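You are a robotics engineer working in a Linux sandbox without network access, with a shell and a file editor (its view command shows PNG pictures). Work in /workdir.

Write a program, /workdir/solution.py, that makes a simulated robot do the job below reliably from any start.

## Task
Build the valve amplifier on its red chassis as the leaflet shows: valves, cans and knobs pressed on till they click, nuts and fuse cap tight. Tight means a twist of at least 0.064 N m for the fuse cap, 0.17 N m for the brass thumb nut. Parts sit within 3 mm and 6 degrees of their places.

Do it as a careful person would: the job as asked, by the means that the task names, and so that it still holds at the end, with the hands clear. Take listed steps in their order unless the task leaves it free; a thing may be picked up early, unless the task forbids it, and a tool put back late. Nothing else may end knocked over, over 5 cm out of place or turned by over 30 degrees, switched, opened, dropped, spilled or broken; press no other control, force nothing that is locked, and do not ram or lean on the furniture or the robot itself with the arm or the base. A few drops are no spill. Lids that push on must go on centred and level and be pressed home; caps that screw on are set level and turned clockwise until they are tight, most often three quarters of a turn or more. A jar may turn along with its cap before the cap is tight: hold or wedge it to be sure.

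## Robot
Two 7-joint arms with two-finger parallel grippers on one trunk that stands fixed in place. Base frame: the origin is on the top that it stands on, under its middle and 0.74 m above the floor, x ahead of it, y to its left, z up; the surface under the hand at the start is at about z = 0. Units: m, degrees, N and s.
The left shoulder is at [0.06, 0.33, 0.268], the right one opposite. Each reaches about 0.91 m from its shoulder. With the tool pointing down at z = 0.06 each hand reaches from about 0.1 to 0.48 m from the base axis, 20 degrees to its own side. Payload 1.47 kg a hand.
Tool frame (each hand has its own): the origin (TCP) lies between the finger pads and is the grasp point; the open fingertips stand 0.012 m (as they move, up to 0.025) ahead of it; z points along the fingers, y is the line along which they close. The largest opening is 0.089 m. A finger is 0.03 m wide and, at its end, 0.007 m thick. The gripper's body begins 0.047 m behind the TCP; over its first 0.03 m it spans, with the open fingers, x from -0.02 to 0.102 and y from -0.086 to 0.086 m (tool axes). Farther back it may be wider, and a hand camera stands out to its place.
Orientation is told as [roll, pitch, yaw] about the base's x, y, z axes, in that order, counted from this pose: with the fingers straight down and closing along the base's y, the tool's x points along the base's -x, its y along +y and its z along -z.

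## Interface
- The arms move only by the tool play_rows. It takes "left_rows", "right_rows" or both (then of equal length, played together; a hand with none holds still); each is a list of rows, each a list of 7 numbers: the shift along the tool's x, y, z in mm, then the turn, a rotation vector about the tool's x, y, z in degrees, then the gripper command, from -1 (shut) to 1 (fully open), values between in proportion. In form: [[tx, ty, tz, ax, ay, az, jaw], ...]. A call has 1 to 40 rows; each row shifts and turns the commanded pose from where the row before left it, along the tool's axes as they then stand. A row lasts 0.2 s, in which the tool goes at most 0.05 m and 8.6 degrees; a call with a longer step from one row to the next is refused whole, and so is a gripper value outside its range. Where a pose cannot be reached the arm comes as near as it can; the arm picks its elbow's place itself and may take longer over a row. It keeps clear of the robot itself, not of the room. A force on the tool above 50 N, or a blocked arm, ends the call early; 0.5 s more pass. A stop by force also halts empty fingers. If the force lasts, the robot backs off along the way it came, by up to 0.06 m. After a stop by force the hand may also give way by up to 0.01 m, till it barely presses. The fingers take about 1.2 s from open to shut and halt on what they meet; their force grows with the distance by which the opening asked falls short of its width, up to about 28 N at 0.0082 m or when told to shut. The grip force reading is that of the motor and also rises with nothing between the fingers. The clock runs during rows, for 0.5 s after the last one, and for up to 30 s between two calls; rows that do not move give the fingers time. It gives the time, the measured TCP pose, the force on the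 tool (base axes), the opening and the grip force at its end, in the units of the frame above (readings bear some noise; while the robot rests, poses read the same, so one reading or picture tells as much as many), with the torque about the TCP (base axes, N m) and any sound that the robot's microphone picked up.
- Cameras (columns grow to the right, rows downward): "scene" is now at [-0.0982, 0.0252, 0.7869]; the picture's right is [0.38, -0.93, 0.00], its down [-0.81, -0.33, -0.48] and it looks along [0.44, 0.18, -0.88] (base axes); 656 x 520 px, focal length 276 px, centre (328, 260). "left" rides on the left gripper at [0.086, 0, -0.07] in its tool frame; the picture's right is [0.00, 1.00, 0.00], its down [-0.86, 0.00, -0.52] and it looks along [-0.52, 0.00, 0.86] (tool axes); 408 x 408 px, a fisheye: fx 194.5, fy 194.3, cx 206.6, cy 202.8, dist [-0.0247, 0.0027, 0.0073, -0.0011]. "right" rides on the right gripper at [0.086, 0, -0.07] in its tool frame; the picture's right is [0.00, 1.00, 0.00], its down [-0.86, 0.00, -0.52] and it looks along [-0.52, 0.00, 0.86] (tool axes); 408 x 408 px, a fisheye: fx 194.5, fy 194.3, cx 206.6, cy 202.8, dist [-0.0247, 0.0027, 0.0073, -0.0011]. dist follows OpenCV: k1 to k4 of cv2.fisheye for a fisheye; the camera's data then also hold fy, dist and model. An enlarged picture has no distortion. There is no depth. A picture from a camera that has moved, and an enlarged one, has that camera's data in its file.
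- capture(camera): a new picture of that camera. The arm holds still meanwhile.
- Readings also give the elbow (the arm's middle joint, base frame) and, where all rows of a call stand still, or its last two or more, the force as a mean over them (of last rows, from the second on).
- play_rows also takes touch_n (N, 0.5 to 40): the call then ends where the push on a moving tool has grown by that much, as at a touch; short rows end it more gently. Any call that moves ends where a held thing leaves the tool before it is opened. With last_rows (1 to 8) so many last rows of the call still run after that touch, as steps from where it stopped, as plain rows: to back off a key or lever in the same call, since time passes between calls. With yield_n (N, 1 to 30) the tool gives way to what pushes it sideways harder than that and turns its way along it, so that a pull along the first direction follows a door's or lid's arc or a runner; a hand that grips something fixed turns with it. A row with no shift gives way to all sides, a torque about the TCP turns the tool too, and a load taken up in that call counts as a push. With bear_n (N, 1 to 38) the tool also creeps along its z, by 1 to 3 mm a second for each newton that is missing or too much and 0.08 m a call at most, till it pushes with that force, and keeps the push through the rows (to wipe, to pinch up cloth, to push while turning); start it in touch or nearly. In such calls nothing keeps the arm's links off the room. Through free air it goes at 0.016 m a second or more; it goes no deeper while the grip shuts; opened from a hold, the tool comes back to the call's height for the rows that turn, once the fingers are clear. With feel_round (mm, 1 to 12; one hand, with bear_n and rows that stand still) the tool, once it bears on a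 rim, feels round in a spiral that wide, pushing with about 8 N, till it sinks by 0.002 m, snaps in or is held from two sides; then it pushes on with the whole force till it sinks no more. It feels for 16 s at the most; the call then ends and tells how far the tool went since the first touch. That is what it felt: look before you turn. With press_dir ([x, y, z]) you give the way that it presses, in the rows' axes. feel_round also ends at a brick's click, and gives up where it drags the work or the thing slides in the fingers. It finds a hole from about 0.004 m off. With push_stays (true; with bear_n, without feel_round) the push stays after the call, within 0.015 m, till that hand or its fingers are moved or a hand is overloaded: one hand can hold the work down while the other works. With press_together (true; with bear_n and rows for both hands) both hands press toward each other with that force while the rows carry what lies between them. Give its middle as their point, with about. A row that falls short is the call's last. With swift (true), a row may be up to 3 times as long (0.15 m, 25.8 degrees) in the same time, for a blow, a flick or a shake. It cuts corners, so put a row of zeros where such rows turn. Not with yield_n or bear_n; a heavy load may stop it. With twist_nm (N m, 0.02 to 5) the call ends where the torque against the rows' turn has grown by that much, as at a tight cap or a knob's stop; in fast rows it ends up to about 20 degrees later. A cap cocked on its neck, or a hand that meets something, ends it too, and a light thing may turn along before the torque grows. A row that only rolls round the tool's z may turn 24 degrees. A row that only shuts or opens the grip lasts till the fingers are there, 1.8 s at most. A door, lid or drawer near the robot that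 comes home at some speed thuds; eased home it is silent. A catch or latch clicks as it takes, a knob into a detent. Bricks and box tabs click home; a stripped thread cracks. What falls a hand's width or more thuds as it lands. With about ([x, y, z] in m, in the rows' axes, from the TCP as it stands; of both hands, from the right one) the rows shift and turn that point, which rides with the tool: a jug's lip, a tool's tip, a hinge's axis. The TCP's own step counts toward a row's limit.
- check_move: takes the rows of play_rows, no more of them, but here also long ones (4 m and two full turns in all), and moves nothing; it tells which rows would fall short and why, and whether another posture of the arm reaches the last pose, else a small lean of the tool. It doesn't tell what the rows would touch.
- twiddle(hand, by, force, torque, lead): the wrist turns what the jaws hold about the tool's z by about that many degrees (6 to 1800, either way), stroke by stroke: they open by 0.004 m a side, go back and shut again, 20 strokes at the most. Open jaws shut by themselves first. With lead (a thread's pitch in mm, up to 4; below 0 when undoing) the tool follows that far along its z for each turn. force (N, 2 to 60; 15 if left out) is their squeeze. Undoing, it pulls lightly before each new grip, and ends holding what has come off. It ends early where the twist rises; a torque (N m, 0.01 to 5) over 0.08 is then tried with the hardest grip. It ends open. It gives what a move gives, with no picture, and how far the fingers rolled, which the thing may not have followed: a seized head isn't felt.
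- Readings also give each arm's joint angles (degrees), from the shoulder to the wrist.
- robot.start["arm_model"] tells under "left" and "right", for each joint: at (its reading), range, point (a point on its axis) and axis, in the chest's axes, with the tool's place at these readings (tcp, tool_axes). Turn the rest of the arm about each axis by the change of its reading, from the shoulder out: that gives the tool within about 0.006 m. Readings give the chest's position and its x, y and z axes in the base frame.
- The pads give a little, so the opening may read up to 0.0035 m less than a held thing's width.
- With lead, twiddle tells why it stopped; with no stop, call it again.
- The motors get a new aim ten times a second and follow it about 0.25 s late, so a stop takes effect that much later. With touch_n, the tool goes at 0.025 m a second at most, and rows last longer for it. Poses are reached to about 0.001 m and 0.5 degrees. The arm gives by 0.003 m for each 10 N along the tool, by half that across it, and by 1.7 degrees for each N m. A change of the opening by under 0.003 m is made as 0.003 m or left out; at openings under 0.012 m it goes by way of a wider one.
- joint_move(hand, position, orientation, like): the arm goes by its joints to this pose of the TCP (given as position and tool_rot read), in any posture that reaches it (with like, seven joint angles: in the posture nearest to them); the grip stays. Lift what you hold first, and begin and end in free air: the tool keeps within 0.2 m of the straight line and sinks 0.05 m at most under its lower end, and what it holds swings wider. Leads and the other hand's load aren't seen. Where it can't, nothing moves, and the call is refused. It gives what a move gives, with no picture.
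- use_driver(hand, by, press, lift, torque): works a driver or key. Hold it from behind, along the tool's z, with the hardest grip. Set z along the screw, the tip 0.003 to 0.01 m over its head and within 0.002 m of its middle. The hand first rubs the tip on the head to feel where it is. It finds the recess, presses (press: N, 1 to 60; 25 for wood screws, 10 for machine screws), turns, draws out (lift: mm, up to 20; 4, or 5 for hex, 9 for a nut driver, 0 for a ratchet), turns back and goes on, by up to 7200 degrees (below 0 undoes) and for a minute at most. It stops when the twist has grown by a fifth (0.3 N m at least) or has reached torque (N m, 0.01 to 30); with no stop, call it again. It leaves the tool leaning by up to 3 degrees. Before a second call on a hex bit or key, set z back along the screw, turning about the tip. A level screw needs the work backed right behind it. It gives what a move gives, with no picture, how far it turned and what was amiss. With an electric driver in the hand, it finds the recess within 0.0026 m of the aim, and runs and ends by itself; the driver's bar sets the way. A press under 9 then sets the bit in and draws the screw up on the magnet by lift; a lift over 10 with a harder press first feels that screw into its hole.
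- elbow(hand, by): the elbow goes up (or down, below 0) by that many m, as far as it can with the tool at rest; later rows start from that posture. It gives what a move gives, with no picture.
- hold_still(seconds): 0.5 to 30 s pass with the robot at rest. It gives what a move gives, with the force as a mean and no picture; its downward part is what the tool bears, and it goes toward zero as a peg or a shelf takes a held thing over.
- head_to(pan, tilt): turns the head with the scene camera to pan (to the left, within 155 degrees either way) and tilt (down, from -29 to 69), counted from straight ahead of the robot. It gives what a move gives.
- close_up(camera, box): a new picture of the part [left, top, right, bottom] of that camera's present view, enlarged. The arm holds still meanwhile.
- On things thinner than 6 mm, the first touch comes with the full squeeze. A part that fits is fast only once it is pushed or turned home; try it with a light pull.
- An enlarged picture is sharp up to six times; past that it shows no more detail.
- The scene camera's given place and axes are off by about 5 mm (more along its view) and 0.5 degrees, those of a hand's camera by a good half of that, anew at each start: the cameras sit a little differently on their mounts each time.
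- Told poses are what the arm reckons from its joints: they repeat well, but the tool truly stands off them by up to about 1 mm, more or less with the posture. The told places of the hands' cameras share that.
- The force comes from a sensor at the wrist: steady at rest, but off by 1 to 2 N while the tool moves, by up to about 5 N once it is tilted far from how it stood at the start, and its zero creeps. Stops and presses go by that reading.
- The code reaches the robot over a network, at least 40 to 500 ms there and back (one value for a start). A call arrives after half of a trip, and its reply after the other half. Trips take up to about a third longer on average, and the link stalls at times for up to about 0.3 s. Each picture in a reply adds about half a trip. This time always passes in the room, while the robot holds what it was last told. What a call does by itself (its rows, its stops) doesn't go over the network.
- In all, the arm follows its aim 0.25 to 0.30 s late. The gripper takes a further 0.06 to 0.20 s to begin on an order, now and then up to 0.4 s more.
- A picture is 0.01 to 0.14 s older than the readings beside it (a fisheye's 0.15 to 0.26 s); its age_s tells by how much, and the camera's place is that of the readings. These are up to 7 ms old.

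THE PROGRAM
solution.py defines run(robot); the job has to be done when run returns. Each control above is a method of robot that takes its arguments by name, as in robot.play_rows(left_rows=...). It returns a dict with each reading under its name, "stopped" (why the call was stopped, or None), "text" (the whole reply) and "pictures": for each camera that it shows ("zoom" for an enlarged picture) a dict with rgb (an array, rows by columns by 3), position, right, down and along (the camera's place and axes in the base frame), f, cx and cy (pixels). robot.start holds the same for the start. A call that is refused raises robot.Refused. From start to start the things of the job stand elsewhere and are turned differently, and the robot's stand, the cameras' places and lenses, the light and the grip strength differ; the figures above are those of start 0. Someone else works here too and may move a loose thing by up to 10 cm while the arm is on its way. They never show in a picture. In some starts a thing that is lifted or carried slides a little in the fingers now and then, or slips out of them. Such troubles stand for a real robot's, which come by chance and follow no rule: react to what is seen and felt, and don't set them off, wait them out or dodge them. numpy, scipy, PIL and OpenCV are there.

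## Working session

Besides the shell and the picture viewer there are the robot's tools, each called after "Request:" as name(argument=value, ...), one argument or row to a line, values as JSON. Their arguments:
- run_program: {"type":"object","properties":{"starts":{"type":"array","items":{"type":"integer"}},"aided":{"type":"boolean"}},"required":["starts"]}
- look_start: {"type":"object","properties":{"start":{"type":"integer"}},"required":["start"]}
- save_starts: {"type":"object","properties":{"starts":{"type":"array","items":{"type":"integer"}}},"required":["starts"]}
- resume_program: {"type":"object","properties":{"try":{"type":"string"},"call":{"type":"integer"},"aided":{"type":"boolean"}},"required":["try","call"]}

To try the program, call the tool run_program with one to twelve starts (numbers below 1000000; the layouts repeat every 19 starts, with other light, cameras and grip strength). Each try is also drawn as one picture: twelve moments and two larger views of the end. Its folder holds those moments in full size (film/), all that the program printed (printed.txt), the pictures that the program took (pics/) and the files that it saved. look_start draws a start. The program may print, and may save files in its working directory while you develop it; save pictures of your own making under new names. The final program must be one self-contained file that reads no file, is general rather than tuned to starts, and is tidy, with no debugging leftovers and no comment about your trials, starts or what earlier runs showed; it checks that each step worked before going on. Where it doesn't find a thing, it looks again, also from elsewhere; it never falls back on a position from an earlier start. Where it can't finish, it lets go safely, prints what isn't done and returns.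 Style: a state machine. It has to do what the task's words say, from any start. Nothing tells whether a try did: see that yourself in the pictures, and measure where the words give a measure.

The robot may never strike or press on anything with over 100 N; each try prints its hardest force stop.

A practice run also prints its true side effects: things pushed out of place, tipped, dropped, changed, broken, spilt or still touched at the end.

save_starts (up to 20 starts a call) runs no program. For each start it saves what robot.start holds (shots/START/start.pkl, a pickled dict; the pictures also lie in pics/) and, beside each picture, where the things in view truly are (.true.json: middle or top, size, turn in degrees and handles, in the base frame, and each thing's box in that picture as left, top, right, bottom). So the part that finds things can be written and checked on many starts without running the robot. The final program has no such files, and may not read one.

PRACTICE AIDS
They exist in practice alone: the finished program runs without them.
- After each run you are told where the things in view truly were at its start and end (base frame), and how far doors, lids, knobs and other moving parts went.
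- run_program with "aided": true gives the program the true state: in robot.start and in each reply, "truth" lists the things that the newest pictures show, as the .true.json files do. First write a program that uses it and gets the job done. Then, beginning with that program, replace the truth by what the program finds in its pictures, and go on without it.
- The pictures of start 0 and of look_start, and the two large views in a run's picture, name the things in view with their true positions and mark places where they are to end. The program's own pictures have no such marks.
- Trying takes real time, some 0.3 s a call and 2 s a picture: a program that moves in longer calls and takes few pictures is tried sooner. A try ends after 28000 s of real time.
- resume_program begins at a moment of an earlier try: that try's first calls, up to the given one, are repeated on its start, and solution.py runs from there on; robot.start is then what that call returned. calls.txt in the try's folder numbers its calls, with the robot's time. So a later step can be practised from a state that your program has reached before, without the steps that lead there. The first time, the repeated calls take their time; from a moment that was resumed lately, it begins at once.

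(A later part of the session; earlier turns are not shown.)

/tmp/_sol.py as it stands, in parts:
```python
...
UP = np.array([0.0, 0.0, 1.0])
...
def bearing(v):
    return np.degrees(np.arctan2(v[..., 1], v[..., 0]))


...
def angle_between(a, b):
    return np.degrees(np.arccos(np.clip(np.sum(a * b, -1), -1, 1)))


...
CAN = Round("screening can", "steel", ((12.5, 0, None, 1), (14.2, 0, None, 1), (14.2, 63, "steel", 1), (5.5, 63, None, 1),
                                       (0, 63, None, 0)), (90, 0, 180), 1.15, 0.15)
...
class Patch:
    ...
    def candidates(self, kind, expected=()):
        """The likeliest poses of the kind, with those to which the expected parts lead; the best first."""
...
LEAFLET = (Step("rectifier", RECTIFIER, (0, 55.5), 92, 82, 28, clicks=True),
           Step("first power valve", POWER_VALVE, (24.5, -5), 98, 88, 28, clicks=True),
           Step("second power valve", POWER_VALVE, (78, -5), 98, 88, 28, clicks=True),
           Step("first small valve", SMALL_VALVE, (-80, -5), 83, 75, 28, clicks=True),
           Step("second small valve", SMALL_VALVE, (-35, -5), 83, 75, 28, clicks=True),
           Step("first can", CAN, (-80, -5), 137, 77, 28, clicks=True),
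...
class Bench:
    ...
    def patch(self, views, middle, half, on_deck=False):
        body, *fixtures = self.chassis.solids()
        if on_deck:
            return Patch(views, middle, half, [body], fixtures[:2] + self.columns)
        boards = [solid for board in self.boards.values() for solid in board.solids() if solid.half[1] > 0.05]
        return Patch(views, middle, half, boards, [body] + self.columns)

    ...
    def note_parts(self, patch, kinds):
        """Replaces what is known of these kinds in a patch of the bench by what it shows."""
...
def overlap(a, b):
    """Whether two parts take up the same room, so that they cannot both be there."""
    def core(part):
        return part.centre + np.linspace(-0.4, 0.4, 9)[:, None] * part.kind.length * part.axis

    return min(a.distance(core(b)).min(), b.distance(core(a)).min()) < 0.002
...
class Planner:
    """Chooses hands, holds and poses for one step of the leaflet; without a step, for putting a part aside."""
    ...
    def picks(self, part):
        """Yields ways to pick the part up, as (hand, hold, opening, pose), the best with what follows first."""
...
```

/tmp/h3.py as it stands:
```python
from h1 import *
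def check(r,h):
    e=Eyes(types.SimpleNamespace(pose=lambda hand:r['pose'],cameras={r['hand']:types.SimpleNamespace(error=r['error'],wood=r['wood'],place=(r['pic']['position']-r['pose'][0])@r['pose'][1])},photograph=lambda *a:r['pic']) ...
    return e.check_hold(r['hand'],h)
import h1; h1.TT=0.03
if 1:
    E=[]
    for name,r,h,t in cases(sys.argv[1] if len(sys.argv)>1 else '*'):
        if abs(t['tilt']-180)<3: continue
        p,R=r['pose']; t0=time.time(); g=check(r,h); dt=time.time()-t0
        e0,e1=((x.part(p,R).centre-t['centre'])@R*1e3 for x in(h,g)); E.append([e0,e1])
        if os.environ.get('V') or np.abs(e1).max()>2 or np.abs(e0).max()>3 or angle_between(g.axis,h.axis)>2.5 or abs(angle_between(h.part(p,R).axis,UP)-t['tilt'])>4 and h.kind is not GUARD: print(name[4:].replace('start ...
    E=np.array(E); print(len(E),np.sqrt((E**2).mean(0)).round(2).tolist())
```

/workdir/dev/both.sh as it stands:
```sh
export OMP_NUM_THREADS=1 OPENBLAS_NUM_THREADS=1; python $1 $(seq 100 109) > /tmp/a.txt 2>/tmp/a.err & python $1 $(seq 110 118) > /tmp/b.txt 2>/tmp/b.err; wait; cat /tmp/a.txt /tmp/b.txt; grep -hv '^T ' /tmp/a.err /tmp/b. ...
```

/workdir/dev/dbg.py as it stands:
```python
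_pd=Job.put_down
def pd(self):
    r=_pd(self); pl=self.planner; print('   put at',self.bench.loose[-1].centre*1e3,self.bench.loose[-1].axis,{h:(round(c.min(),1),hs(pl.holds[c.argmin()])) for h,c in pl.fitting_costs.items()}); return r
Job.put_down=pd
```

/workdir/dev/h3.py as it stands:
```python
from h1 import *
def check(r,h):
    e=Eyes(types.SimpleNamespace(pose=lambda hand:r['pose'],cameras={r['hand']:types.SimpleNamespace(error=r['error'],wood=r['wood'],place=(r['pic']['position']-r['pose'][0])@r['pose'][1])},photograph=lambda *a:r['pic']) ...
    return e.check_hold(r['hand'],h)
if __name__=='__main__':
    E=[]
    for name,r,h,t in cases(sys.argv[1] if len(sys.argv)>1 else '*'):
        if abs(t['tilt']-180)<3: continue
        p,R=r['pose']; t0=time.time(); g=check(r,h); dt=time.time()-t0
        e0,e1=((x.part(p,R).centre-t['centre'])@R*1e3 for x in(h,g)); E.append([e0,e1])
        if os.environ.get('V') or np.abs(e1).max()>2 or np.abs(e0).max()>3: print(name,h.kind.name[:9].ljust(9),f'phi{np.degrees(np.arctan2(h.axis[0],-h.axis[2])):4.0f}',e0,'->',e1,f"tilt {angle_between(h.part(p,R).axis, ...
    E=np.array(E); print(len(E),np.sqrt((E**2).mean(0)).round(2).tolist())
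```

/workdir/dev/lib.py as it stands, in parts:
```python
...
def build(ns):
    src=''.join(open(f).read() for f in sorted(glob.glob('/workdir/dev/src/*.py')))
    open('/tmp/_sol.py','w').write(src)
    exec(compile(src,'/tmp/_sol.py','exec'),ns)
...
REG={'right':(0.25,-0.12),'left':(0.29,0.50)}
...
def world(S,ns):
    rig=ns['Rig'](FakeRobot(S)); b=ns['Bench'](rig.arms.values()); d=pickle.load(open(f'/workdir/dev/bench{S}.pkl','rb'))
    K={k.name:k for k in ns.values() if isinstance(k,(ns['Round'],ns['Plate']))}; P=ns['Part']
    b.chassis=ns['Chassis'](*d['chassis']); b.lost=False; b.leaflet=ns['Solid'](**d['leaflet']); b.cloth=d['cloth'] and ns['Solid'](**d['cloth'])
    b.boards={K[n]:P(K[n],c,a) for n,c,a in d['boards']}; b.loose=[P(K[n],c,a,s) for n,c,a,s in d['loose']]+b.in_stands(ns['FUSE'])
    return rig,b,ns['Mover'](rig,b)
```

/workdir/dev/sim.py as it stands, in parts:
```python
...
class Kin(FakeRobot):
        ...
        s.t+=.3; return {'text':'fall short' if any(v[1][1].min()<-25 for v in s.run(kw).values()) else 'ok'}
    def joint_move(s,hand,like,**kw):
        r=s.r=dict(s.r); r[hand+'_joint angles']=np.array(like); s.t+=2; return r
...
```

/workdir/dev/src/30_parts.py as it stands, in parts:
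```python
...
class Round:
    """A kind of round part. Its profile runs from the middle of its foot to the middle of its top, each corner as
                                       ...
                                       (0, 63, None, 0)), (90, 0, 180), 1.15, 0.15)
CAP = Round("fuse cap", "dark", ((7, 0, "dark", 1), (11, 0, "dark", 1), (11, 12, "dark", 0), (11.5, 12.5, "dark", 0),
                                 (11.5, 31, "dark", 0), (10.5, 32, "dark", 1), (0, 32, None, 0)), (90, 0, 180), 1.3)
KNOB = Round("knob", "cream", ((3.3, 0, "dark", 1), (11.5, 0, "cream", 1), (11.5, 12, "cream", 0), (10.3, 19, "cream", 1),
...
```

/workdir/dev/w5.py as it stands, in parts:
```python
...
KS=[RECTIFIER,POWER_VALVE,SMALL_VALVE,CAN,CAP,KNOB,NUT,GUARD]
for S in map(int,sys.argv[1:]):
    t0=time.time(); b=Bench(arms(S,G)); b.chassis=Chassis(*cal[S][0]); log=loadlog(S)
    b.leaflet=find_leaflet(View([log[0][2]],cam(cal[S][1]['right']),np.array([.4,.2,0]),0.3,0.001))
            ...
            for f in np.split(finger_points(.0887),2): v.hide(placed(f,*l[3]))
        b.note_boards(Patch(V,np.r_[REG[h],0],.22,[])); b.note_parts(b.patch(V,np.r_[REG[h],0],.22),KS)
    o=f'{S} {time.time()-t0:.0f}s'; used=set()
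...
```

```bash
cd /workdir/dev && sed -i 's/^    def joint_move(s,hand,like,\*\*kw):/    def elbow(s,**kw): return s.r\n&/' sim.py && time bash both.sh w5.py; cat /tmp/a.err /tmp/b.err | grep "^T fuse_cap" | sort -k4 -n | tr '\n' ';'; python i1.py 027_start112 027_start101 | cut -c1-120
```

```text
100 13s
   MISSED valve guard [0.375, -0.07, 0.02] 0
   MISSED small valve [0.318, 0.461, 0.019] 90
   MISSED screening can [0.284, 0.377, 0.014] 90
   MISSED power valve [0.305, 0.01, 0.053] 0
   MISSED small valve [0.399, 0.409, 0.02] 90
   MISSED power valve [0.305, -0.07, 0.053] 0
   MISSED rectifier [0.293, -0.122, 0.024] 92
   MISSED knob [0.221, 0.503, 0.019] 0
   MISSED knob [0.234, 0.396, 0.019] 0
   MISSED fuse cap [0.253, -0.073, 0.021] 90
   MISSED thumb nut [0.079, -0.127, 0.007] 0
   FALSE screening can [ 369.7 -170.1   20.4] 101 1.57
   FALSE screening can [456.9 655.3  23.7] 87 1.21
   FALSE small valve [381.5 580.2  15.3] 74 0.90
   FALSE power valve [262.7 575.4  19. ] 98 0.79 1 
101 14s
   MISSED valve guard [0.375, -0.07, 0.02] 0
   MISSED small valve [0.115, 0.547, 0.011] 90
   MISSED screening can [0.406, 0.494, 0.023] 90
   MISSED power valve [0.305, -0.024, 0.024] 91
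   MISSED screening can [0.236, 0.412, 0.023] 90
   MISSED power valve [0.305, -0.07, 0.053] 0
   off rectifier 92 e[ 0.3  0.5 -5.1] dt4 s1.18
   MISSED knob [0.262, 0.533, 0.019] 0
   MISSED knob [0.208, 0.549, 0.019] 0
   off knob 180 e[0.3 2.3 0.9] dt-16 s1.68
   MISSED fuse cap [0.171, -0.113, 0.011] 88
   MISSED thumb nut [0.267, -0.122, 0.016] 0
   off thumb nut 0 e[ 1.5 -1.4 -3.7] dt8 s1.88
   FALSE screening can [ 371.5 -168.5   20.2] 101 1.57
   FALSE power valve [362.6 575.5  23.9] 78 0.81 1 
102 13s
   MISSED valve guard [0.381, -0.07, 0.02] 0
   MISSED small valve [0.27, 0.432, 0.019] 90
   MISSED power valve [0.255, -0.172, 0.024] 91
   MISSED small valve [0.383, 0.343, 0.011] 90
   MISSED power valve [0.329, -0.042, 0.024] 91
   MISSED rectifier [0.271, -0.106, 0.024] 92
   MISSED knob [0.139, 0.45, 0.01] 180
   MISSED knob [0.357, 0.463, 0.019] 0
   MISSED knob [0.394, 0.526, 0.019] 0
   MISSED fuse cap [0.219, -0.075, 0.021] 90
   off thumb nut 0 e[-0.3  0.5  1. ] dt13 s1.86
   MISSED thumb nut [0.322, 0.075, 0.011] 90
   FALSE screening can [ 374.8 -166.9   22.5] 101 1.39
   FALSE power valve [ 242.1 -177.5   20.5] 83 0.97
   FALSE power valve [341.4 569.5  45. ] 23 0.80 0 
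103 14s
   MISSED valve guard [0.375, -0.07, 0.02] 0
   MISSED small valve [0.332, 0.318, 0.011] 90
   off screening can 90 e[ 1.5  2.7 -2.3] dt13 s1.32
   MISSED power valve [0.322, 0.044, 0.024] 91
   MISSED small valve [0.357, 0.34, 0.011] 90
   off screening can 90 e[ 0.9  1.8 -1.3] dt13 s1.20
   MISSED power valve [0.307, -0.109, 0.025] 91
   MISSED knob [0.249, 0.532, 0.019] 0
   MISSED knob [0.196, 0.479, 0.019] 0
   MISSED fuse cap [0.235, -0.098, 0.02] 88
   MISSED thumb nut [0.208, -0.16, 0.016] 0
   MISSED thumb nut [0.178, -0.061, 0.01] 40
   FALSE screening can [ 370.4 -168.1   21.7] 101 1.58
   FALSE small valve [225.3 582.   14.7] 76 0.88 1 
104 14s
   MISSED valve guard [0.375, -0.07, 0.02] 0
   MISSED small valve [0.299, 0.568, 0.02] 90
   MISSED screening can [0.318, 0.453, 0.023] 90
   MISSED power valve [0.305, 0.01, 0.053] 0
   MISSED small valve [0.212, 0.497, 0.02] 90
   MISSED power valve [0.318, -0.1, 0.024] 91
   off rectifier 92 e[ 1.1 -1.8 -3.7] dt4 s1.13
   MISSED knob [0.341, 0.399, 0.019] 0
   MISSED knob [0.255, 0.451, 0.019] 0
   MISSED fuse cap [0.217, -0.092, 0.02] 88
   MISSED thumb nut [0.261, -0.106, 0.016] 0
   MISSED thumb nut [0.26, -0.058, 0.016] 0
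   FALSE screening can [ 370.2 -168.6   19.6] 101 1.57
   FALSE screening can [464.8 664.9  17. ] 87 1.18 0 
105 13s
   MISSED valve guard [0.375, -0.07, 0.02] 0
   MISSED small valve [0.338, 0.464, 0.02] 90
   MISSED screening can [0.337, 0.552, 0.023] 90
   MISSED power valve [0.305, 0.01, 0.053] 0
   MISSED small valve [0.296, 0.461, 0.019] 90
   MISSED screening can [0.363, 0.41, 0.023] 90
   MISSED power valve [0.284, -0.094, 0.024] 91
   MISSED rectifier [0.144, -0.038, 0.015] 92
   MISSED knob [0.147, 0.535, 0.01] 180
   MISSED knob [0.386, 0.466, 0.019] 0
   MISSED knob [0.205, 0.571, 0.019] 0
   FALSE screening can [ 371.2 -168.2   21.9] 101 1.55
   FALSE screening can [465.3 616.4  14.5] 89 1.18
   FALSE screening can [458.6 659.6  18.7] 86 1.18 0 
106 13s
   MISSED valve guard [0.375, -0.07, 0.02] 0
   MISSED small valve [0.287, 0.472, 0.02] 90
   MISSED screening can [0.227, 0.551, 0.023] 90
   MISSED power valve [0.313, -0.023, 0.024] 91
   off small valve 90 e[-1.1 -4.3 -1.5] dt-15 s0.97
   MISSED screening can [0.304, 0.537, 0.023] 90
   MISSED power valve [0.305, -0.07, 0.053] 0
   MISSED rectifier [0.305, -0.15, 0.047] 0
   MISSED knob [0.381, 0.413, 0.019] 0
   MISSED knob [0.342, 0.435, 0.019] 0
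   MISSED knob [0.393, 0.472, 0.019] 0
   MISSED thumb nut [0.192, -0.155, 0.016] 0
   FALSE screening can [ 369.4 -167.    21.7] 101 1.58
   FALSE screening can [461.4 615.8  19.2] 86 1.18
   FALSE screening can [454.9 660.8  15.2] 88 1.16 0 
107 13s
   MISSED valve guard [0.375, -0.07, 0.02] 0
   MISSED small valve [0.346, 0.47, 0.02] 90
   MISSED screening can [0.361, 0.392, 0.023] 90
   MISSED power valve [0.31, 0.048, 0.024] 91
   MISSED small valve [0.246, 0.422, 0.02] 90
   MISSED power valve [0.282, -0.103, 0.025] 91
   MISSED rectifier [0.1, -0.044, 0.015] 92
   off knob 0 e[-0.   1.5 -2.5] dt10 s1.29
   MISSED knob [0.294, 0.541, 0.019] 0
   MISSED fuse cap [0.23, -0.045, 0.025] 0
   MISSED thumb nut [0.223, -0.129, 0.016] 0
   FALSE screening can [ 370.7 -169.8   20. ] 101 1.50
   FALSE power valve [237.8 576.5  16.6] 88 0.83
   FALSE screening can [456.3 656.9  23.5] 88 1.18 1 
108 13s
   MISSED valve guard [0.375, -0.07, 0.02] 0
   MISSED small valve [0.223, 0.313, 0.011] 90
   MISSED power valve [0.305, 0.01, 0.053] 0
   MISSED small valve [0.345, 0.529, 0.02] 90
   MISSED screening can [0.414, 0.43, 0.022] 106
   MISSED power valve [0.257, -0.143, 0.024] 91
   MISSED rectifier [0.251, -0.06, 0.024] 92
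   MISSED knob [0.196, 0.491, 0.019] 0
   MISSED knob [0.244, 0.515, 0.019] 0
   MISSED fuse cap [0.172, -0.041, 0.011] 88
   MISSED thumb nut [0.199, -0.111, 0.016] 0
   FALSE screening can [ 370.3 -169.1   21.1] 101 1.60
   FALSE small valve [224.7 583.2  13.4] 81 0.91
   FALSE small valve [382.3 581.9  14.9] 74 0.90
   FALSE screening can [457.4 657.4  23.8] 88 1.16 1 
109 15s
   MISSED valve guard [0.375, -0.07, 0.02] 0
   MISSED small valve [0.208, 0.442, 0.02] 90
   MISSED screening can [0.372, 0.391, 0.023] 96
   MISSED power valve [0.305, 0.01, 0.053] 0
   MISSED small valve [0.303, 0.465, 0.02] 90
   off screening can 90 e[-0.4  2.2 -3.4] dt8 s1.26
   MISSED power valve [0.084, -0.108, 0.016] 91
   MISSED rectifier [0.294, -0.108, 0.024] 92
   MISSED knob [0.249, 0.511, 0.019] 0
   MISSED knob [0.199, 0.401, 0.019] 0
   MISSED thumb nut [0.23, -0.155, 0.016] 0
   FALSE screening can [ 368.4 -169.8   21.4] 101 1.62
   FALSE small valve [375.5 581.9  14.6] 75 0.93 1 
110 14s
   MISSED valve guard [0.375, -0.07, 0.02] 0
   off small valve 90 e[ 0.1 -5.7 -1.6] dt-12 s1.02
   MISSED power valve [0.313, -0.023, 0.024] 91
   MISSED small valve [0.408, 0.451, 0.02] 90
   MISSED screening can [0.259, 0.333, 0.014] 90
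   MISSED power valve [0.305, -0.07, 0.053] 0
   MISSED rectifier [0.211, -0.122, 0.024] 92
   off knob 0 e[ 0.2  2.1 -4.8] dt6 s1.48
   MISSED knob [0.236, 0.446, 0.019] 0
   MISSED knob [0.323, 0.523, 0.019] 0
   MISSED thumb nut [0.18, -0.062, 0.009] 20
   FALSE screening can [ 371.4 -167.4   20. ] 101 1.64
   FALSE screening can [456.4 660.2  18. ] 87 1.22 0 
111 13s
   MISSED valve guard [0.375, -0.07, 0.02] 0
   MISSED small valve [0.273, 0.563, 0.02] 90
   MISSED screening can [0.251, 0.438, 0.023] 90
   MISSED power valve [0.305, 0.01, 0.053] 0
   MISSED small valve [0.145, 0.563, 0.011] 90
   MISSED screening can [0.381, 0.478, 0.023] 90
   MISSED power valve [0.302, 0.058, 0.024] 91
   MISSED rectifier [0.334, -0.117, 0.024] 92
   MISSED knob [0.352, 0.401, 0.019] 0
   MISSED knob [0.141, 0.5, 0.01] 180
   MISSED knob [0.309, 0.55, 0.019] 0
   MISSED fuse cap [0.259, -0.106, 0.021] 90
   FALSE screening can [ 369.3 -168.9   21. ] 101 1.56
   FALSE screening can [462.3 611.8  15.8] 90 1.18 0 
112 12s
   MISSED valve guard [0.375, -0.07, 0.02] 0
   MISSED small valve [0.303, 0.444, 0.02] 90
   MISSED screening can [0.122, 0.425, 0.014] 90
   MISSED power valve [0.305, 0.01, 0.053] 0
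   off small valve 90 e[-0.   0.1 -3. ] dt-6 s1.00
   MISSED screening can [0.418, 0.462, 0.023] 90
   MISSED power valve [0.305, -0.07, 0.053] 0
   MISSED knob [0.356, 0.402, 0.019] 0
   MISSED knob [0.332, 0.495, 0.019] 0
   MISSED fuse cap [0.23, -0.045, 0.025] 0
   MISSED thumb nut [0.191, -0.102, 0.016] 0
   MISSED thumb nut [0.25, -0.112, 0.016] 0
   FALSE screening can [ 371.4 -169.6   21.1] 101 1.54
   FALSE screening can [470.7 611.6  14.3] 89 1.25
   FALSE screening can [463.3 652.6  19.4] 85 1.21 0 
113 13s
   MISSED valve guard [0.375, -0.07, 0.02] 0
   off small valve 90 e[-0.1 -5.7 -2.4] dt-15 s0.95
   MISSED screening can [0.405, 0.401, 0.023] 90
   MISSED power valve [0.316, -0.021, 0.024] 91
   MISSED small valve [0.399, 0.49, 0.019] 90
   MISSED screening can [0.358, 0.423, 0.023] 90
   MISSED power valve [0.305, -0.07, 0.053] 0
   MISSED knob [0.254, 0.477, 0.019] 0
   MISSED knob [0.242, 0.428, 0.019] 0
   MISSED knob [0.196, 0.451, 0.019] 0
   MISSED fuse cap [0.263, -0.152, 0.02] 88
   MISSED thumb nut [0.177, -0.152, 0.011] 90
   MISSED thumb nut [0.181, -0.077, 0.011] 49
   FALSE screening can [ 370.8 -167.9   21.6] 101 1.60 1 
114 13s
   MISSED valve guard [0.375, -0.07, 0.02] 0
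   MISSED small valve [0.444, 0.349, 0.011] 90
   MISSED screening can [0.346, 0.51, 0.023] 90
   MISSED power valve [0.305, 0.01, 0.053] 0
   MISSED small valve [0.336, 0.412, 0.019] 90
   MISSED screening can [0.181, 0.501, 0.021] 77
   MISSED power valve [0.305, -0.07, 0.053] 0
   off rectifier 92 e[-0.8  0.7 -4.5] dt4 s1.15
   off knob 180 e[-0.5  1.6  1. ] dt-16 s1.83
   MISSED knob [0.213, 0.371, 0.011] 86
   MISSED knob [0.415, 0.51, 0.019] 0
   MISSED fuse cap [0.255, -0.06, 0.021] 90
   MISSED thumb nut [0.181, -0.152, 0.009] 21
   MISSED thumb nut [0.198, -0.094, 0.016] 0
   FALSE screening can [ 370.  -167.8   21.9] 101 1.58
   FALSE screening can [457.3 659.7  17.9] 88 1.21
   FALSE screening can [464.3 617.9  14.4] 89 1.18
   FALSE small valve [376.  582.2  10.9] 93 0.89 0 
115 13s
   MISSED valve guard [0.376, -0.081, 0.02] 0
   MISSED small valve [0.261, 0.489, 0.019] 90
   off screening can 77 e[-0.4 -3.9  2.9] dt0 s1.35
   MISSED power valve [0.305, -0.002, 0.053] 0
   off small valve 90 e[ 2.1 -5.9 -2.8] dt10 s1.01
   MISSED screening can [0.271, 0.399, 0.023] 90
   MISSED power valve [0.316, -0.052, 0.024] 91
   MISSED knob [0.319, 0.545, 0.019] 0
   MISSED knob [0.381, 0.403, 0.019] 0
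   MISSED knob [0.399, 0.542, 0.019] 0
   MISSED fuse cap [0.231, -0.058, 0.025] 0
   MISSED thumb nut [0.206, -0.113, 0.016] 0
   off thumb nut 0 e[ 0.5 -1.1 -2.5] dt12 s1.52
   FALSE screening can [ 374.  -179.    21.1] 103 1.56
   FALSE screening can [463.  613.8  18.9] 86 1.22 0 
116 13s
   MISSED valve guard [0.375, -0.07, 0.02] 0
   MISSED small valve [0.244, 0.458, 0.02] 90
   MISSED screening can [0.31, 0.537, 0.023] 90
   MISSED power valve [0.179, -0.063, 0.021] 104
   off small valve 90 e[ 1.9 -1.  -3. ] dt-11 s1.12
   MISSED screening can [0.358, 0.486, 0.023] 90
   MISSED rectifier [0.32, -0.024, 0.024] 92
   MISSED knob [0.367, 0.554, 0.019] 0
   MISSED knob [0.242, 0.517, 0.019] 0
   MISSED knob [0.343, 0.436, 0.019] 0
   MISSED fuse cap [0.2, -0.162, 0.021] 90
   MISSED thumb nut [0.255, -0.085, 0.016] 0
   MISSED thumb nut [0.321, -0.108, 0.016] 0
   FALSE screening can [ 368.6 -167.9   22. ] 101 1.62
   FALSE screening can [455.3 657.4  23.3] 89 1.23
   FALSE small valve [374.5 582.2  13.6] 93 0.92 1 
117 13s
   MISSED valve guard [0.375, -0.07, 0.02] 0
   MISSED small valve [0.328, 0.406, 0.02] 90
   MISSED screening can [0.419, 0.437, 0.023] 90
   MISSED power valve [0.305, 0.01, 0.053] 0
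   MISSED small valve [0.352, 0.529, 0.02] 90
   MISSED screening can [0.385, 0.357, 0.014] 90
   MISSED knob [0.27, 0.5, 0.019] 0
   MISSED knob [0.272, 0.43, 0.019] 0
   MISSED knob [0.249, 0.557, 0.019] 0
   MISSED thumb nut [0.273, -0.117, 0.016] 0
   MISSED thumb nut [0.181, -0.118, 0.009] 21
   FALSE screening can [ 370.8 -167.9   20.4] 101 1.60
   FALSE screening can [446.9 660.6  23.2] 88 1.17
   FALSE small valve [369.4 582.2  13.5] 92 0.90 1 
118 14s
   MISSED valve guard [0.375, -0.07, 0.02] 0
   MISSED small valve [0.223, 0.531, 0.02] 90
   MISSED screening can [0.387, 0.393, 0.023] 90
   MISSED power valve [0.306, 0.043, 0.025] 91
   MISSED small valve [0.285, 0.452, 0.02] 90
   MISSED screening can [0.402, 0.472, 0.023] 90
   MISSED power valve [0.305, -0.07, 0.053] 0
   MISSED rectifier [0.242, -0.103, 0.024] 92
   MISSED knob [0.269, 0.399, 0.019] 0
   MISSED knob [0.194, 0.434, 0.019] 0
   MISSED thumb nut [0.233, -0.058, 0.016] 0
   FALSE screening can [ 369.5 -167.1   21.4] 101 1.54
   FALSE screening can [456.1 657.4  24.1] 87 1.20 1 
T fuse_cap 90 1.5;T fuse_cap 90 1.58;T fuse_cap 90 1.63;T fuse_cap 90 1.72;T fuse_cap 88 1.91;T fuse_cap 88 1.98;027_start112 616 [0.23, -0.045, 0.025] 0 [ 0.8 -1.2  0. ] [0. 0. 1.] 1.45 [0.99 0.59 0.26] [ 5.15  0.42 -0.  ] [ 5.17  0
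027_start112 719 [0.23, -0.045, 0.025] 0 [ 0.6 -1.5  0. ] [0. 0. 1.] 1.33 [0.94 0.47 0.25] [ 5.19  0.41 -0.  ] [ 5.24  0
027_start112 887 [0.23, -0.045, 0.025] 0 [ 0.5 -0.6  0. ] [0. 0. 1.] 1.35 [0.91 0.55 0.26] [ 5.15  0.42 -0.  ] [ 5.2   0
027_start112 1056 [0.23, -0.045, 0.025] 0 [ 0.8 -1.4  0. ] [0. 0. 1.] 1.29 [0.84 0.55 0.26] [ 5.23  0.44 -0.  ] [ 5.23  
027_start112 1225 [0.23, -0.045, 0.025] 0 [ 0.4 -1.3  0. ] [0. 0. 1.] 1.33 [0.79 0.54 0.26] [ 5.23  0.42 -0.  ] [ 5.26  
027_start101 586 [0.171, -0.113, 0.011] 88 [0.3 3.6 9.5] [-0.22  0.98  0.  ] 1.23 [0.5  0.67 0.05] [ 5.04  0.39 -0.01] [
027_start101 609 [0.241, -0.06, 0.025] 0 [0. 1. 0.] [0. 0. 1.] 1.31 [0.97 0.53 0.28] [ 5.03  0.42 -0.02] [ 4.93  0.43 -0
027_start101 711 [0.241, -0.06, 0.025] 0 [0.6 0.6 0. ] [0. 0. 1.] 1.23 [0.85 0.52 0.3 ] [ 4.84  0.42 -0.02] [ 4.9   0.43
027_start101 880 [0.241, -0.06, 0.025] 0 [0.1 0.7 0. ] [0. 0. 1.] 1.32 [0.89 0.54 0.27] [ 4.97  0.41 -0.02] [ 4.94  0.43
real	2m16.351s
user	4m11.451s
sys	0m1.441s
```

```bash
cd /workdir/dev && sed -i 's/b.chassis=Chassis(\*cal\[S\]\[0\]); log/b.chassis=Chassis(*cal[S][0]); b.lost=False; log/' w5.py && python w5.py 100 112 2>/dev/null | head -20
```

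```text
100 16s
   off thumb nut 0 e[-0.9 -2.3  0.1] dt10 s2.03 3 
112 15s
   off screening can 90 e[1.  1.8 3.6] dt-4 s1.60
   off fuse cap 0 e[ 0.9 -1.1 -0.1] dt179 s1.44 3 
```

```bash
cd /workdir/dev && python - <<'E'
def sub(f,a,b,n=1):
    p='src/'+f; s=open(p).read(); assert s.count(a)==n,(f,a,s.count(a)); open(p,'w').write(s.replace(a,b))
sub('30_parts.py','Round("fuse cap", "dark", ((7, 0, "dark", 1), (11, 0, "dark", 1),','Round("fuse cap", "dark", ((7, 0, None, 1), (11, 0, None, 1),')
s=open('w5.py').read()
s=s.replace("b.note_parts(b.patch(V,np.r_[REG[h],0],.22),KS)","P_=b.patch(V,np.r_[REG[h],0],.22); b.note_parts(P_,KS)\n        for p in P_.candidates(CAP):\n            if not any(overlap(p,q) for q in b.loose): print('F',S,round(p.score,2),(p.centre*1e3).round(),angle_between(p.axis,UP).round(),file=sys.stderr); break")
open('w5.py','w').write(s)
E
bash both.sh w5.py | grep -v "^F " | grep -i "cap\|MISS\|FALSE\|nocloth\| [012] *$" | head -30; cat /tmp/a.err /tmp/b.err | grep "^T fuse_cap" | sort -k4 -n | cut -d' ' -f3,4 | tr '\n' ';'; echo;  cat /tmp/a.err /tmp/b.err | grep "^F " | sort -k3 -n | tail -6; python i1.py 027_start112 027_start101 027_start100 027_start103 027_start113| cut -c1-100
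```

```text
   off fuse cap 0 e[2.5 1.4 1.5] dt15 s1.39 3 
   off fuse cap 0 e[-3.   0.5  2.5] dt21 s1.41 3 
   off fuse cap 0 e[-3.2  1.6  2.6] dt20 s1.37 3 
0 1.37;0 1.39;0 1.41;90 1.68;90 1.69;88 1.7;90 1.73;90 1.74;90 1.76;88 1.79;90 1.79;90 1.8;90 1.86;90 1.86;88 1.87;88 1.89;88 1.91;88 1.95;88 1.98;
F 105 0.81 [332. 411.  21.] 84.0
F 117 0.87 [393. 418.  25.] 105.0
F 102 0.88 [350. 574.  23.] 103.0
F 107 0.89 [329. 410.  21.] 84.0
F 113 0.91 [384. 416.  26.] 108.0
F 112 0.95 [332. 408.  24.] 106.0
027_start112 616 [0.23, -0.045, 0.025] 0 [ 0.8 -1.2  0. ] [0. 0. 1.] 1.45 [0.99 0.59 0.26] [ 5.15  0
027_start112 719 [0.23, -0.045, 0.025] 0 [ 0.6 -1.5  0. ] [0. 0. 1.] 1.33 [0.94 0.47 0.25] [ 5.19  0
027_start112 887 [0.23, -0.045, 0.025] 0 [ 0.5 -0.5  0. ] [0. 0. 1.] 1.36 [0.91 0.55 0.26] [ 5.15  0
027_start112 1056 [0.23, -0.045, 0.025] 0 [ 0.8 -1.4  0. ] [0. 0. 1.] 1.29 [0.84 0.55 0.26] [ 5.23  
027_start112 1225 [0.23, -0.045, 0.025] 0 [ 0.6 -1.3  0. ] [0. 0. 1.] 1.33 [0.79 0.54 0.26] [ 5.23  
027_start101 586 [0.171, -0.113, 0.011] 88 [ 1.  -0.1  1.7] [-0.21  0.98  0.02] 1.18 [0.79 0.75 0.01
027_start101 609 [0.241, -0.06, 0.025] 0 [0.  1.1 0.1] [0. 0. 1.] 1.29 [0.97 0.53 0.28] [ 5.03  0.42
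027_start101 711 [0.241, -0.06, 0.025] 0 [0.5 0.6 0. ] [0. 0. 1.] 1.23 [0.85 0.52 0.3 ] [ 4.84  0.42
027_start101 880 [0.241, -0.06, 0.025] 0 [0.1 0.7 0. ] [0. 0. 1.] 1.3 [0.89 0.54 0.27] [ 4.97  0.41 
027_start100 546 [0.248, -0.072, 0.02] 88 [-0.7 -0.5  0.6] [0.26 0.97 0.02] 1.89 [1.04 0.89 0.36] [4
027_start103 476 [0.235, -0.099, 0.02] 88 [-0.   0.6  0.5] [-0.71 -0.7   0.02] 1.77 [0.88 0.91 0.38]
027_start113 595 [0.262, -0.152, 0.02] 88 [0.8 1.3 0.5] [ 0.14 -0.99  0.01] 1.65 [0.95 0.87 0.35] [4
```

```bash
cd /workdir/dev && python - <<'E'
def sub(f,a,b,n=1):
    p='src/'+f; s=open(p).read(); assert s.count(a)==n,(f,a,s.count(a)); open(p,'w').write(s.replace(a,b))
sub('30_parts.py','Round("fuse cap", "dark", ((7, 0, None, 1),','Round("fuse cap", "dark", ((7, 0, "dark", 1),')
sub('30_parts.py','(0, 32, None, 0)), (90, 0, 180), 1.3)','(0, 32, None, 0)), (90, 0, 180), 1.1)')
E
python i1.py 027_start112 027_start101 | cut -c1-100;  bash both.sh w5.py | grep -v "^F " | grep -i "cap\|MISS\|FALSE\|nocloth\| [012] *$" | head -30; python h3.py '027*' | tail -12 | cut -c1-150
```

```text
027_start112 616 [0.23, -0.045, 0.025] 0 [ 0.8 -1.2  0. ] [0. 0. 1.] 1.45 [0.99 0.59 0.26] [ 5.15  0
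027_start112 719 [0.23, -0.045, 0.025] 0 [ 0.7 -1.6  0. ] [0. 0. 1.] 1.34 [0.94 0.47 0.25] [ 5.19  0
027_start112 887 [0.23, -0.045, 0.025] 0 [ 0.5 -0.6  0. ] [0. 0. 1.] 1.36 [0.91 0.55 0.26] [ 5.15  0
027_start112 1056 [0.23, -0.045, 0.025] 0 [ 0.8 -1.5  0. ] [0. 0. 1.] 1.28 [0.84 0.55 0.26] [ 5.23  
027_start112 1225 [0.23, -0.045, 0.025] 0 [ 0.5 -1.3  0. ] [0. 0. 1.] 1.33 [0.79 0.54 0.26] [ 5.23  
027_start101 586 [0.171, -0.113, 0.011] 88 [0.3 3.5 9.6] [-0.22  0.98 -0.01] 1.18 [0.49 0.62 0.05] [
027_start101 609 [0.241, -0.06, 0.025] 0 [0.  1.1 0. ] [0. 0. 1.] 1.29 [0.97 0.53 0.28] [ 5.03  0.42
027_start101 711 [0.241, -0.06, 0.025] 0 [0.6 0.5 0. ] [0. 0. 1.] 1.24 [0.85 0.52 0.3 ] [ 4.84  0.42
027_start101 880 [0.241, -0.06, 0.025] 0 [0.1 0.7 0. ] [0. 0. 1.] 1.32 [0.89 0.54 0.27] [ 4.97  0.41
   off fuse cap 0 e[2.6 1.6 1.5] dt16 s1.38
   FALSE fuse cap [386.3 415.9  25.3] 105 1.11 3 
   off fuse cap 0 e[-3.3  2.   2. ] dt20 s1.39 3 Traceback (most recent call last):
  File "/workdir/dev/h3.py", line 9, in <module>
    p,R=r['pose']; t0=time.time(); g=check(r,h); dt=time.time()-t0
                                     ~~~~~^^^^^
  File "/workdir/dev/h3.py", line 4, in check
    return e.check_hold(r['hand'],h)
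           ~~~~~~~~~~~~^^^^^^^^^^^^^
  File "/tmp/_sol.py", line 1485, in check_hold
    if self.bench.hides(centre, eye):
       ^^^^^^^^^^^^^^^^
AttributeError: 'NoneType' object has no attribute 'hides'
```

```bash
cd /workdir/dev && sed -i 's/(0, 32, None, 0)), (90, 0, 180), 1.1)/(0, 32, None, 0)), (90, 0, 180), 1.15)/' src/30_parts.py && sed -i 's/photograph=lambda \*a:r\[.pic.\]),None,None)/photograph=lambda *a:r["pic"]),types.SimpleNamespace(hides=lambda *a:False),None)/' h3.py && python h3.py '027*' | grep -v guard | tail -14 | cut -c1-150; time bash both.sh sim.py | cut -c1-200 | grep -v "^1.. t=\|is built" | head -60
```

```text
027_101:529 fuse      phi   0 [ -0.8  -0.4 -10.9] -> [ -0.8  -0.4 -10.9] tilt 0->0/0 0.12s
027_102:179 small val phi -90 [-0.7 -0.2 -6.4] -> [-0.7 -0.2 -6.4] tilt 45->45/64 0.11s
027_102:191 small val phi  -0 [-1.7  0.1 -8. ] -> [-1.7  0.1  0.7] tilt 0->0/1 0.11s
027_102:476 thumb nut phi -88 [-0.2 -0.1  2.2] -> [-0.2 -0.1  2.2] tilt 43->43/44 0.13s
027_103:222 screening phi -90 [-1.3 -0.4 -2.3] -> [-1.3 -0.4 -2.3] tilt 45->45/46 0.10s
027_110:115 power val phi -90 [ 0.9 -0.8 -2.3] -> [ 0.9 -0.8 -2.3] tilt 45->45/53 0.11s
027_110:147 small val phi -90 [-0.9  0.5 -4.7] -> [-0.9  0.5 -4.7] tilt 45->45/57 0.11s
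027_110:159 small val phi   0 [ 0.3  0.1 -3.1] -> [ 0.3  0.1 -3.1] tilt 0->0/3 0.11s
027_110:179 small val phi  90 [-0.2 -0.5 -4.1] -> [-0.2 -0.5  0.6] tilt 45->45/55 0.11s
027_110:191 small val phi   0 [ 0.6 -0.4 -2.2] -> [ 0.6 -0.4 -2.2] tilt 0->0/0 0.10s
027_112:292 thumb nut phi  -0 [-0.4 -0.6 -4.1] -> [-0.2 -0.6  1.7] tilt 0->3/0 0.13s
027_118:148 small val phi -90 [-2.3  0.6  0. ] -> [-2.3  0.6  0. ] tilt 45->45/44 0.11s
027_118:160 small val phi   0 [-0.1  0.1 -2.5] -> [-0.1  0.1 -2.5] tilt 0->0/0 0.11s
199 [[0.8, 0.44, 1.62], [0.78, 0.44, 1.47]]
Still running in the background as job /tmp/bash_jobs.1000/670471bec027 (pid 8658).
```

```bash
tail -n +15 /tmp/bash_jobs.1000/670471bec027/stdout | cut -c1-190 | grep -v "fuse cap.*tighten\| nut .*tighten . [0-9]* lean0 |" | head -50; cat /tmp/bash_jobs.1000/670471bec027/stderr; grep -c "is built" /tmp/a.txt /tmp/b.txt
```

```text
second can: the fingers cannot get at the screening can
second can: the fingers cannot get at the screening can
second can: the fingers cannot get at the screening can
second can: the fingers cannot get at the screening can
second can: the fingers cannot get at the screening can
second can: the fingers cannot get at the screening can
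second can: the fingers cannot get at the screening can
second can: the fingers cannot get at the screening can
second can: the fingers cannot get at the screening can
second can: the fingers cannot get at the screening can
second can: the fingers cannot get at the screening can
second can: the fingers cannot get at the screening can
second can: the fingers cannot get at the screening can
second can: the fingers cannot get at the screening can
Not done: second can, guard, first nut, second nut, fuse, fuse cap, middle knob, left knob, right knob
101 middle knob  pick L phi0[-7,30] lean0 | put_down | pick R phi0[-7,30] lean0 | fit lean0 | t=981 cpu=66
101 left knob  pick L phi-45[-8,39] lean45 | fit lean45 | t=1021 cpu=71
102 first small valve  pick L phi-45[-9,39] lean48 | fit lean45 | t=170 cpu=13
103 left knob  pick L phi-15[-8,36] lean15 | fit lean15 | t=943 cpu=59
104 second small valve  pick L phi45[-4,43] lean40 | put_down | pick R phi0[-12,25] lean0 | fit lean0 | t=242 cpu=17
104 middle knob  pick L phi-45[-10,37] lean45 | fit lean45 | t=951 cpu=52
104 left knob  pick L phi-45[-10,37] lean45 | fit lean45 | t=987 cpu=57
104 right knob  pick L phi30[-8,39] lean4 | fit lean30 | t=1018 cpu=63
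105 first small valve  pick R phi-45[-32,15] lean45 | put_down | pick R phi-90[-32,-2] lean0 | pass_over phi0[2,39] | fit lean0 | t=201 cpu=14
105 second small valve  pick L phi45[-9,39] lean46 | fit lean45 | t=233 cpu=19
105 right knob  pick L phi30[-7,40] lean30 | fit lean30 | t=1060 cpu=65
106 middle knob  pick L phi-45[-8,39] lean45 | fit lean45 | t=935 cpu=57
106 left knob  pick L phi-45[-10,37] lean45 | fit lean45 | t=972 cpu=62
106 right knob  pick L phi-30[-8,39] lean30 | fit lean30 | t=1004 cpu=68
107 middle knob  pick L phi-45[-8,39] lean45 | fit lean45 | t=946 cpu=61
107 left knob  pick L phi-45[-10,37] lean45 | fit lean45 | t=984 cpu=66
107 right knob  pick L phi30[-8,39] lean30 | fit lean30 | t=1016 cpu=71
108 first small valve  pick R end lean1 | put_down | pick R phi-90[-32,-2] lean0 | pass_over phi0[7,44] | fit lean0 | t=194 cpu=14
108 left knob  pick L phi-15[-6,37] lean15 | fit lean15 | t=926 cpu=59
109 middle knob  pick L phi45[-8,39] lean19 | fit lean45 | t=944 cpu=55
109 left knob  pick L phi-45[-10,37] lean45 | fit lean45 | t=981 cpu=60
109 right knob  pick L phi30[-7,40] lean30 | fit lean30 | t=1014 cpu=65
110 first small valve  pick L phi-45[-4,43] lean33 | fit lean45 | t=158 cpu=12
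110 left knob  pick L phi-15[-6,37] lean15 | fit lean15 | t=890 cpu=64
111 second power valve  pick R phi-90[-49,-19] lean10 | pass_over phi-15[-7,36] | fit lean15 | t=126 cpu=9
112 left knob  pick L phi-15[-6,37] lean15 | fit lean15 | t=960 cpu=66
113 left knob  pick L phi-15[-8,36] lean15 | fit lean15 | t=1013 cpu=67
113 right knob  pick L phi-15[-8,36] lean15 | fit lean15 | t=1044 cpu=72
114 second can  pick L phi30[9,56] lean48 | fit lean30 | t=289 cpu=26
114 middle knob  pick L phi-45[-12,36] lean30 | fit lean45 | t=956 cpu=56
115 middle knob  pick L phi-45[-10,37] lean45 | fit lean45 | t=940 cpu=50

real	12m40.990s
user	20m16.178s
sys	2m15.871s
/tmp/a.txt:9
/tmp/b.txt:9
```

```bash
cd /workdir/dev; grep "^100" /tmp/a.txt | cut -c1-260; cat > p2.py <<'E'
from lib import *
build(globals()); G=globals()
np.set_printoptions(precision=1,suppress=True,linewidth=200)
rig,b,m=world(100,G)
b.fitted=list(LEAFLET[:6])
for p in b.loose: print(p.kind.name,p.centre*1e3,p.axis.round(2).tolist(),round(p.score,2))
print(b.chassis.x,b.chassis.y,b.chassis.yaw,[(k.name,v.centre*1e3,bearing(v.axis).round()) for k,v in b.boards.items()])
can=[p for p in b.loose if p.kind is CAN and p.centre[2]<.018][0]
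P=Planner(rig,b,m,CAN,LEAFLET[6])
b.loose=[can]
print([(h,hd.axis,o) for h,hd,o,_ in itertools.islice(P.picks(can),2)])
E
python p2.py
```

```text
100 t=316 calls=133 cpu=154  pick | recover | pick | recover | pick | recover | pick | recover | pick | recover | pick | recover | pick | recover | pick | recover | pick | recover | pick | recover | pick | recover | pick | recover | pick | recover | pick | rec
valve guard [374.9 -72.   18.9] [0.0, 1.0, 0.0] 2.32
thumb nut [  78.2 -127.5    7.1] [0.1, 0.05, 0.99] 2.04
thumb nut [ 254.1 -201.3   16.1] [-0.02, 0.18, 0.98] 2.03
fuse cap [252.9 -74.2  20.1] [0.26, 0.97, 0.03] 1.79
knob [221.  502.4  20. ] [0.02, -0.01, 1.0] 1.87
knob [233.1 395.2  19.1] [0.02, 0.02, 1.0] 1.76
rectifier [ 292.1 -123.6   22.8] [0.94, 0.35, -0.01] 1.27
power valve [305.3   8.7  52.1] [0.01, -0.0, 1.0] 1.24
screening can [323.2 579.5  22.9] [0.92, -0.39, 0.0] 1.59
screening can [283.2 379.5  14.5] [-1.0, 0.08, -0.02] 1.56
knob [178.8 599.5  14.2] [-0.49, 0.1, 0.87] 1.58
small valve [317.4 460.   20.2] [-0.16, 0.99, -0.01] 1.25
small valve [398.  407.6  19.9] [0.23, -0.97, -0.07] 1.24
power valve [304.9 -70.9  52.8] [-0.01, -0.01, 1.0] 1.07
fuse [230.1   8.6  25. ] [0.0, 0.0, 1.0] 0.8
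0.27436018360493775 0.22404006857700398 269.6800733383667 [('valve board', array([299.6, -71.8,   4.5]), np.float64(-0.0)), ('can board', array([299.5, 493.9,   4.5]), np.float64(-0.0)), ('lead board', array([538.7, 557.3,   4.5]), np.float64(-90.0))]
[]
```

```bash
cd /workdir; ls; wc -l dev/src/*; cat dev/mk.sh; cat dev/p2.py
```

```text
dev
pics
runs
shots
solution.py
start0
   141 dev/src/00_head.py
   255 dev/src/10_robot.py
   128 dev/src/20_chassis.py
   205 dev/src/30_parts.py
   241 dev/src/35_vision.py
   141 dev/src/40_bench.py
   247 dev/src/50_motion.py
   138 dev/src/55_eyes.py
   317 dev/src/60_plan.py
   402 dev/src/70_job.py
  2215 total
# usage: mk.sh 'CFG.update(...)'  -> dev build;  mk.sh final -> clean build
cd /workdir/dev
if [ "$1" = final ]; then cat src/*.py > ../solution.py; else (cat src/*.py wrap.py; echo "$1") > ../solution.py; fi
python -c "import ast;ast.parse(open('/workdir/solution.py').read())" && wc -l ../solution.py
from lib import *
build(globals()); G=globals()
np.set_printoptions(precision=1,suppress=True,linewidth=200)
rig,b,m=world(100,G)
b.fitted=list(LEAFLET[:6])
for p in b.loose: print(p.kind.name,p.centre*1e3,p.axis.round(2).tolist(),round(p.score,2))
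print(b.chassis.x,b.chassis.y,b.chassis.yaw,[(k.name,v.centre*1e3,bearing(v.axis).round()) for k,v in b.boards.items()])
can=[p for p in b.loose if p.kind is CAN and p.centre[2]<.018][0]
P=Planner(rig,b,m,CAN,LEAFLET[6])
b.loose=[can]
print([(h,hd.axis,o) for h,hd,o,_ in itertools.islice(P.picks(can),2)])
```

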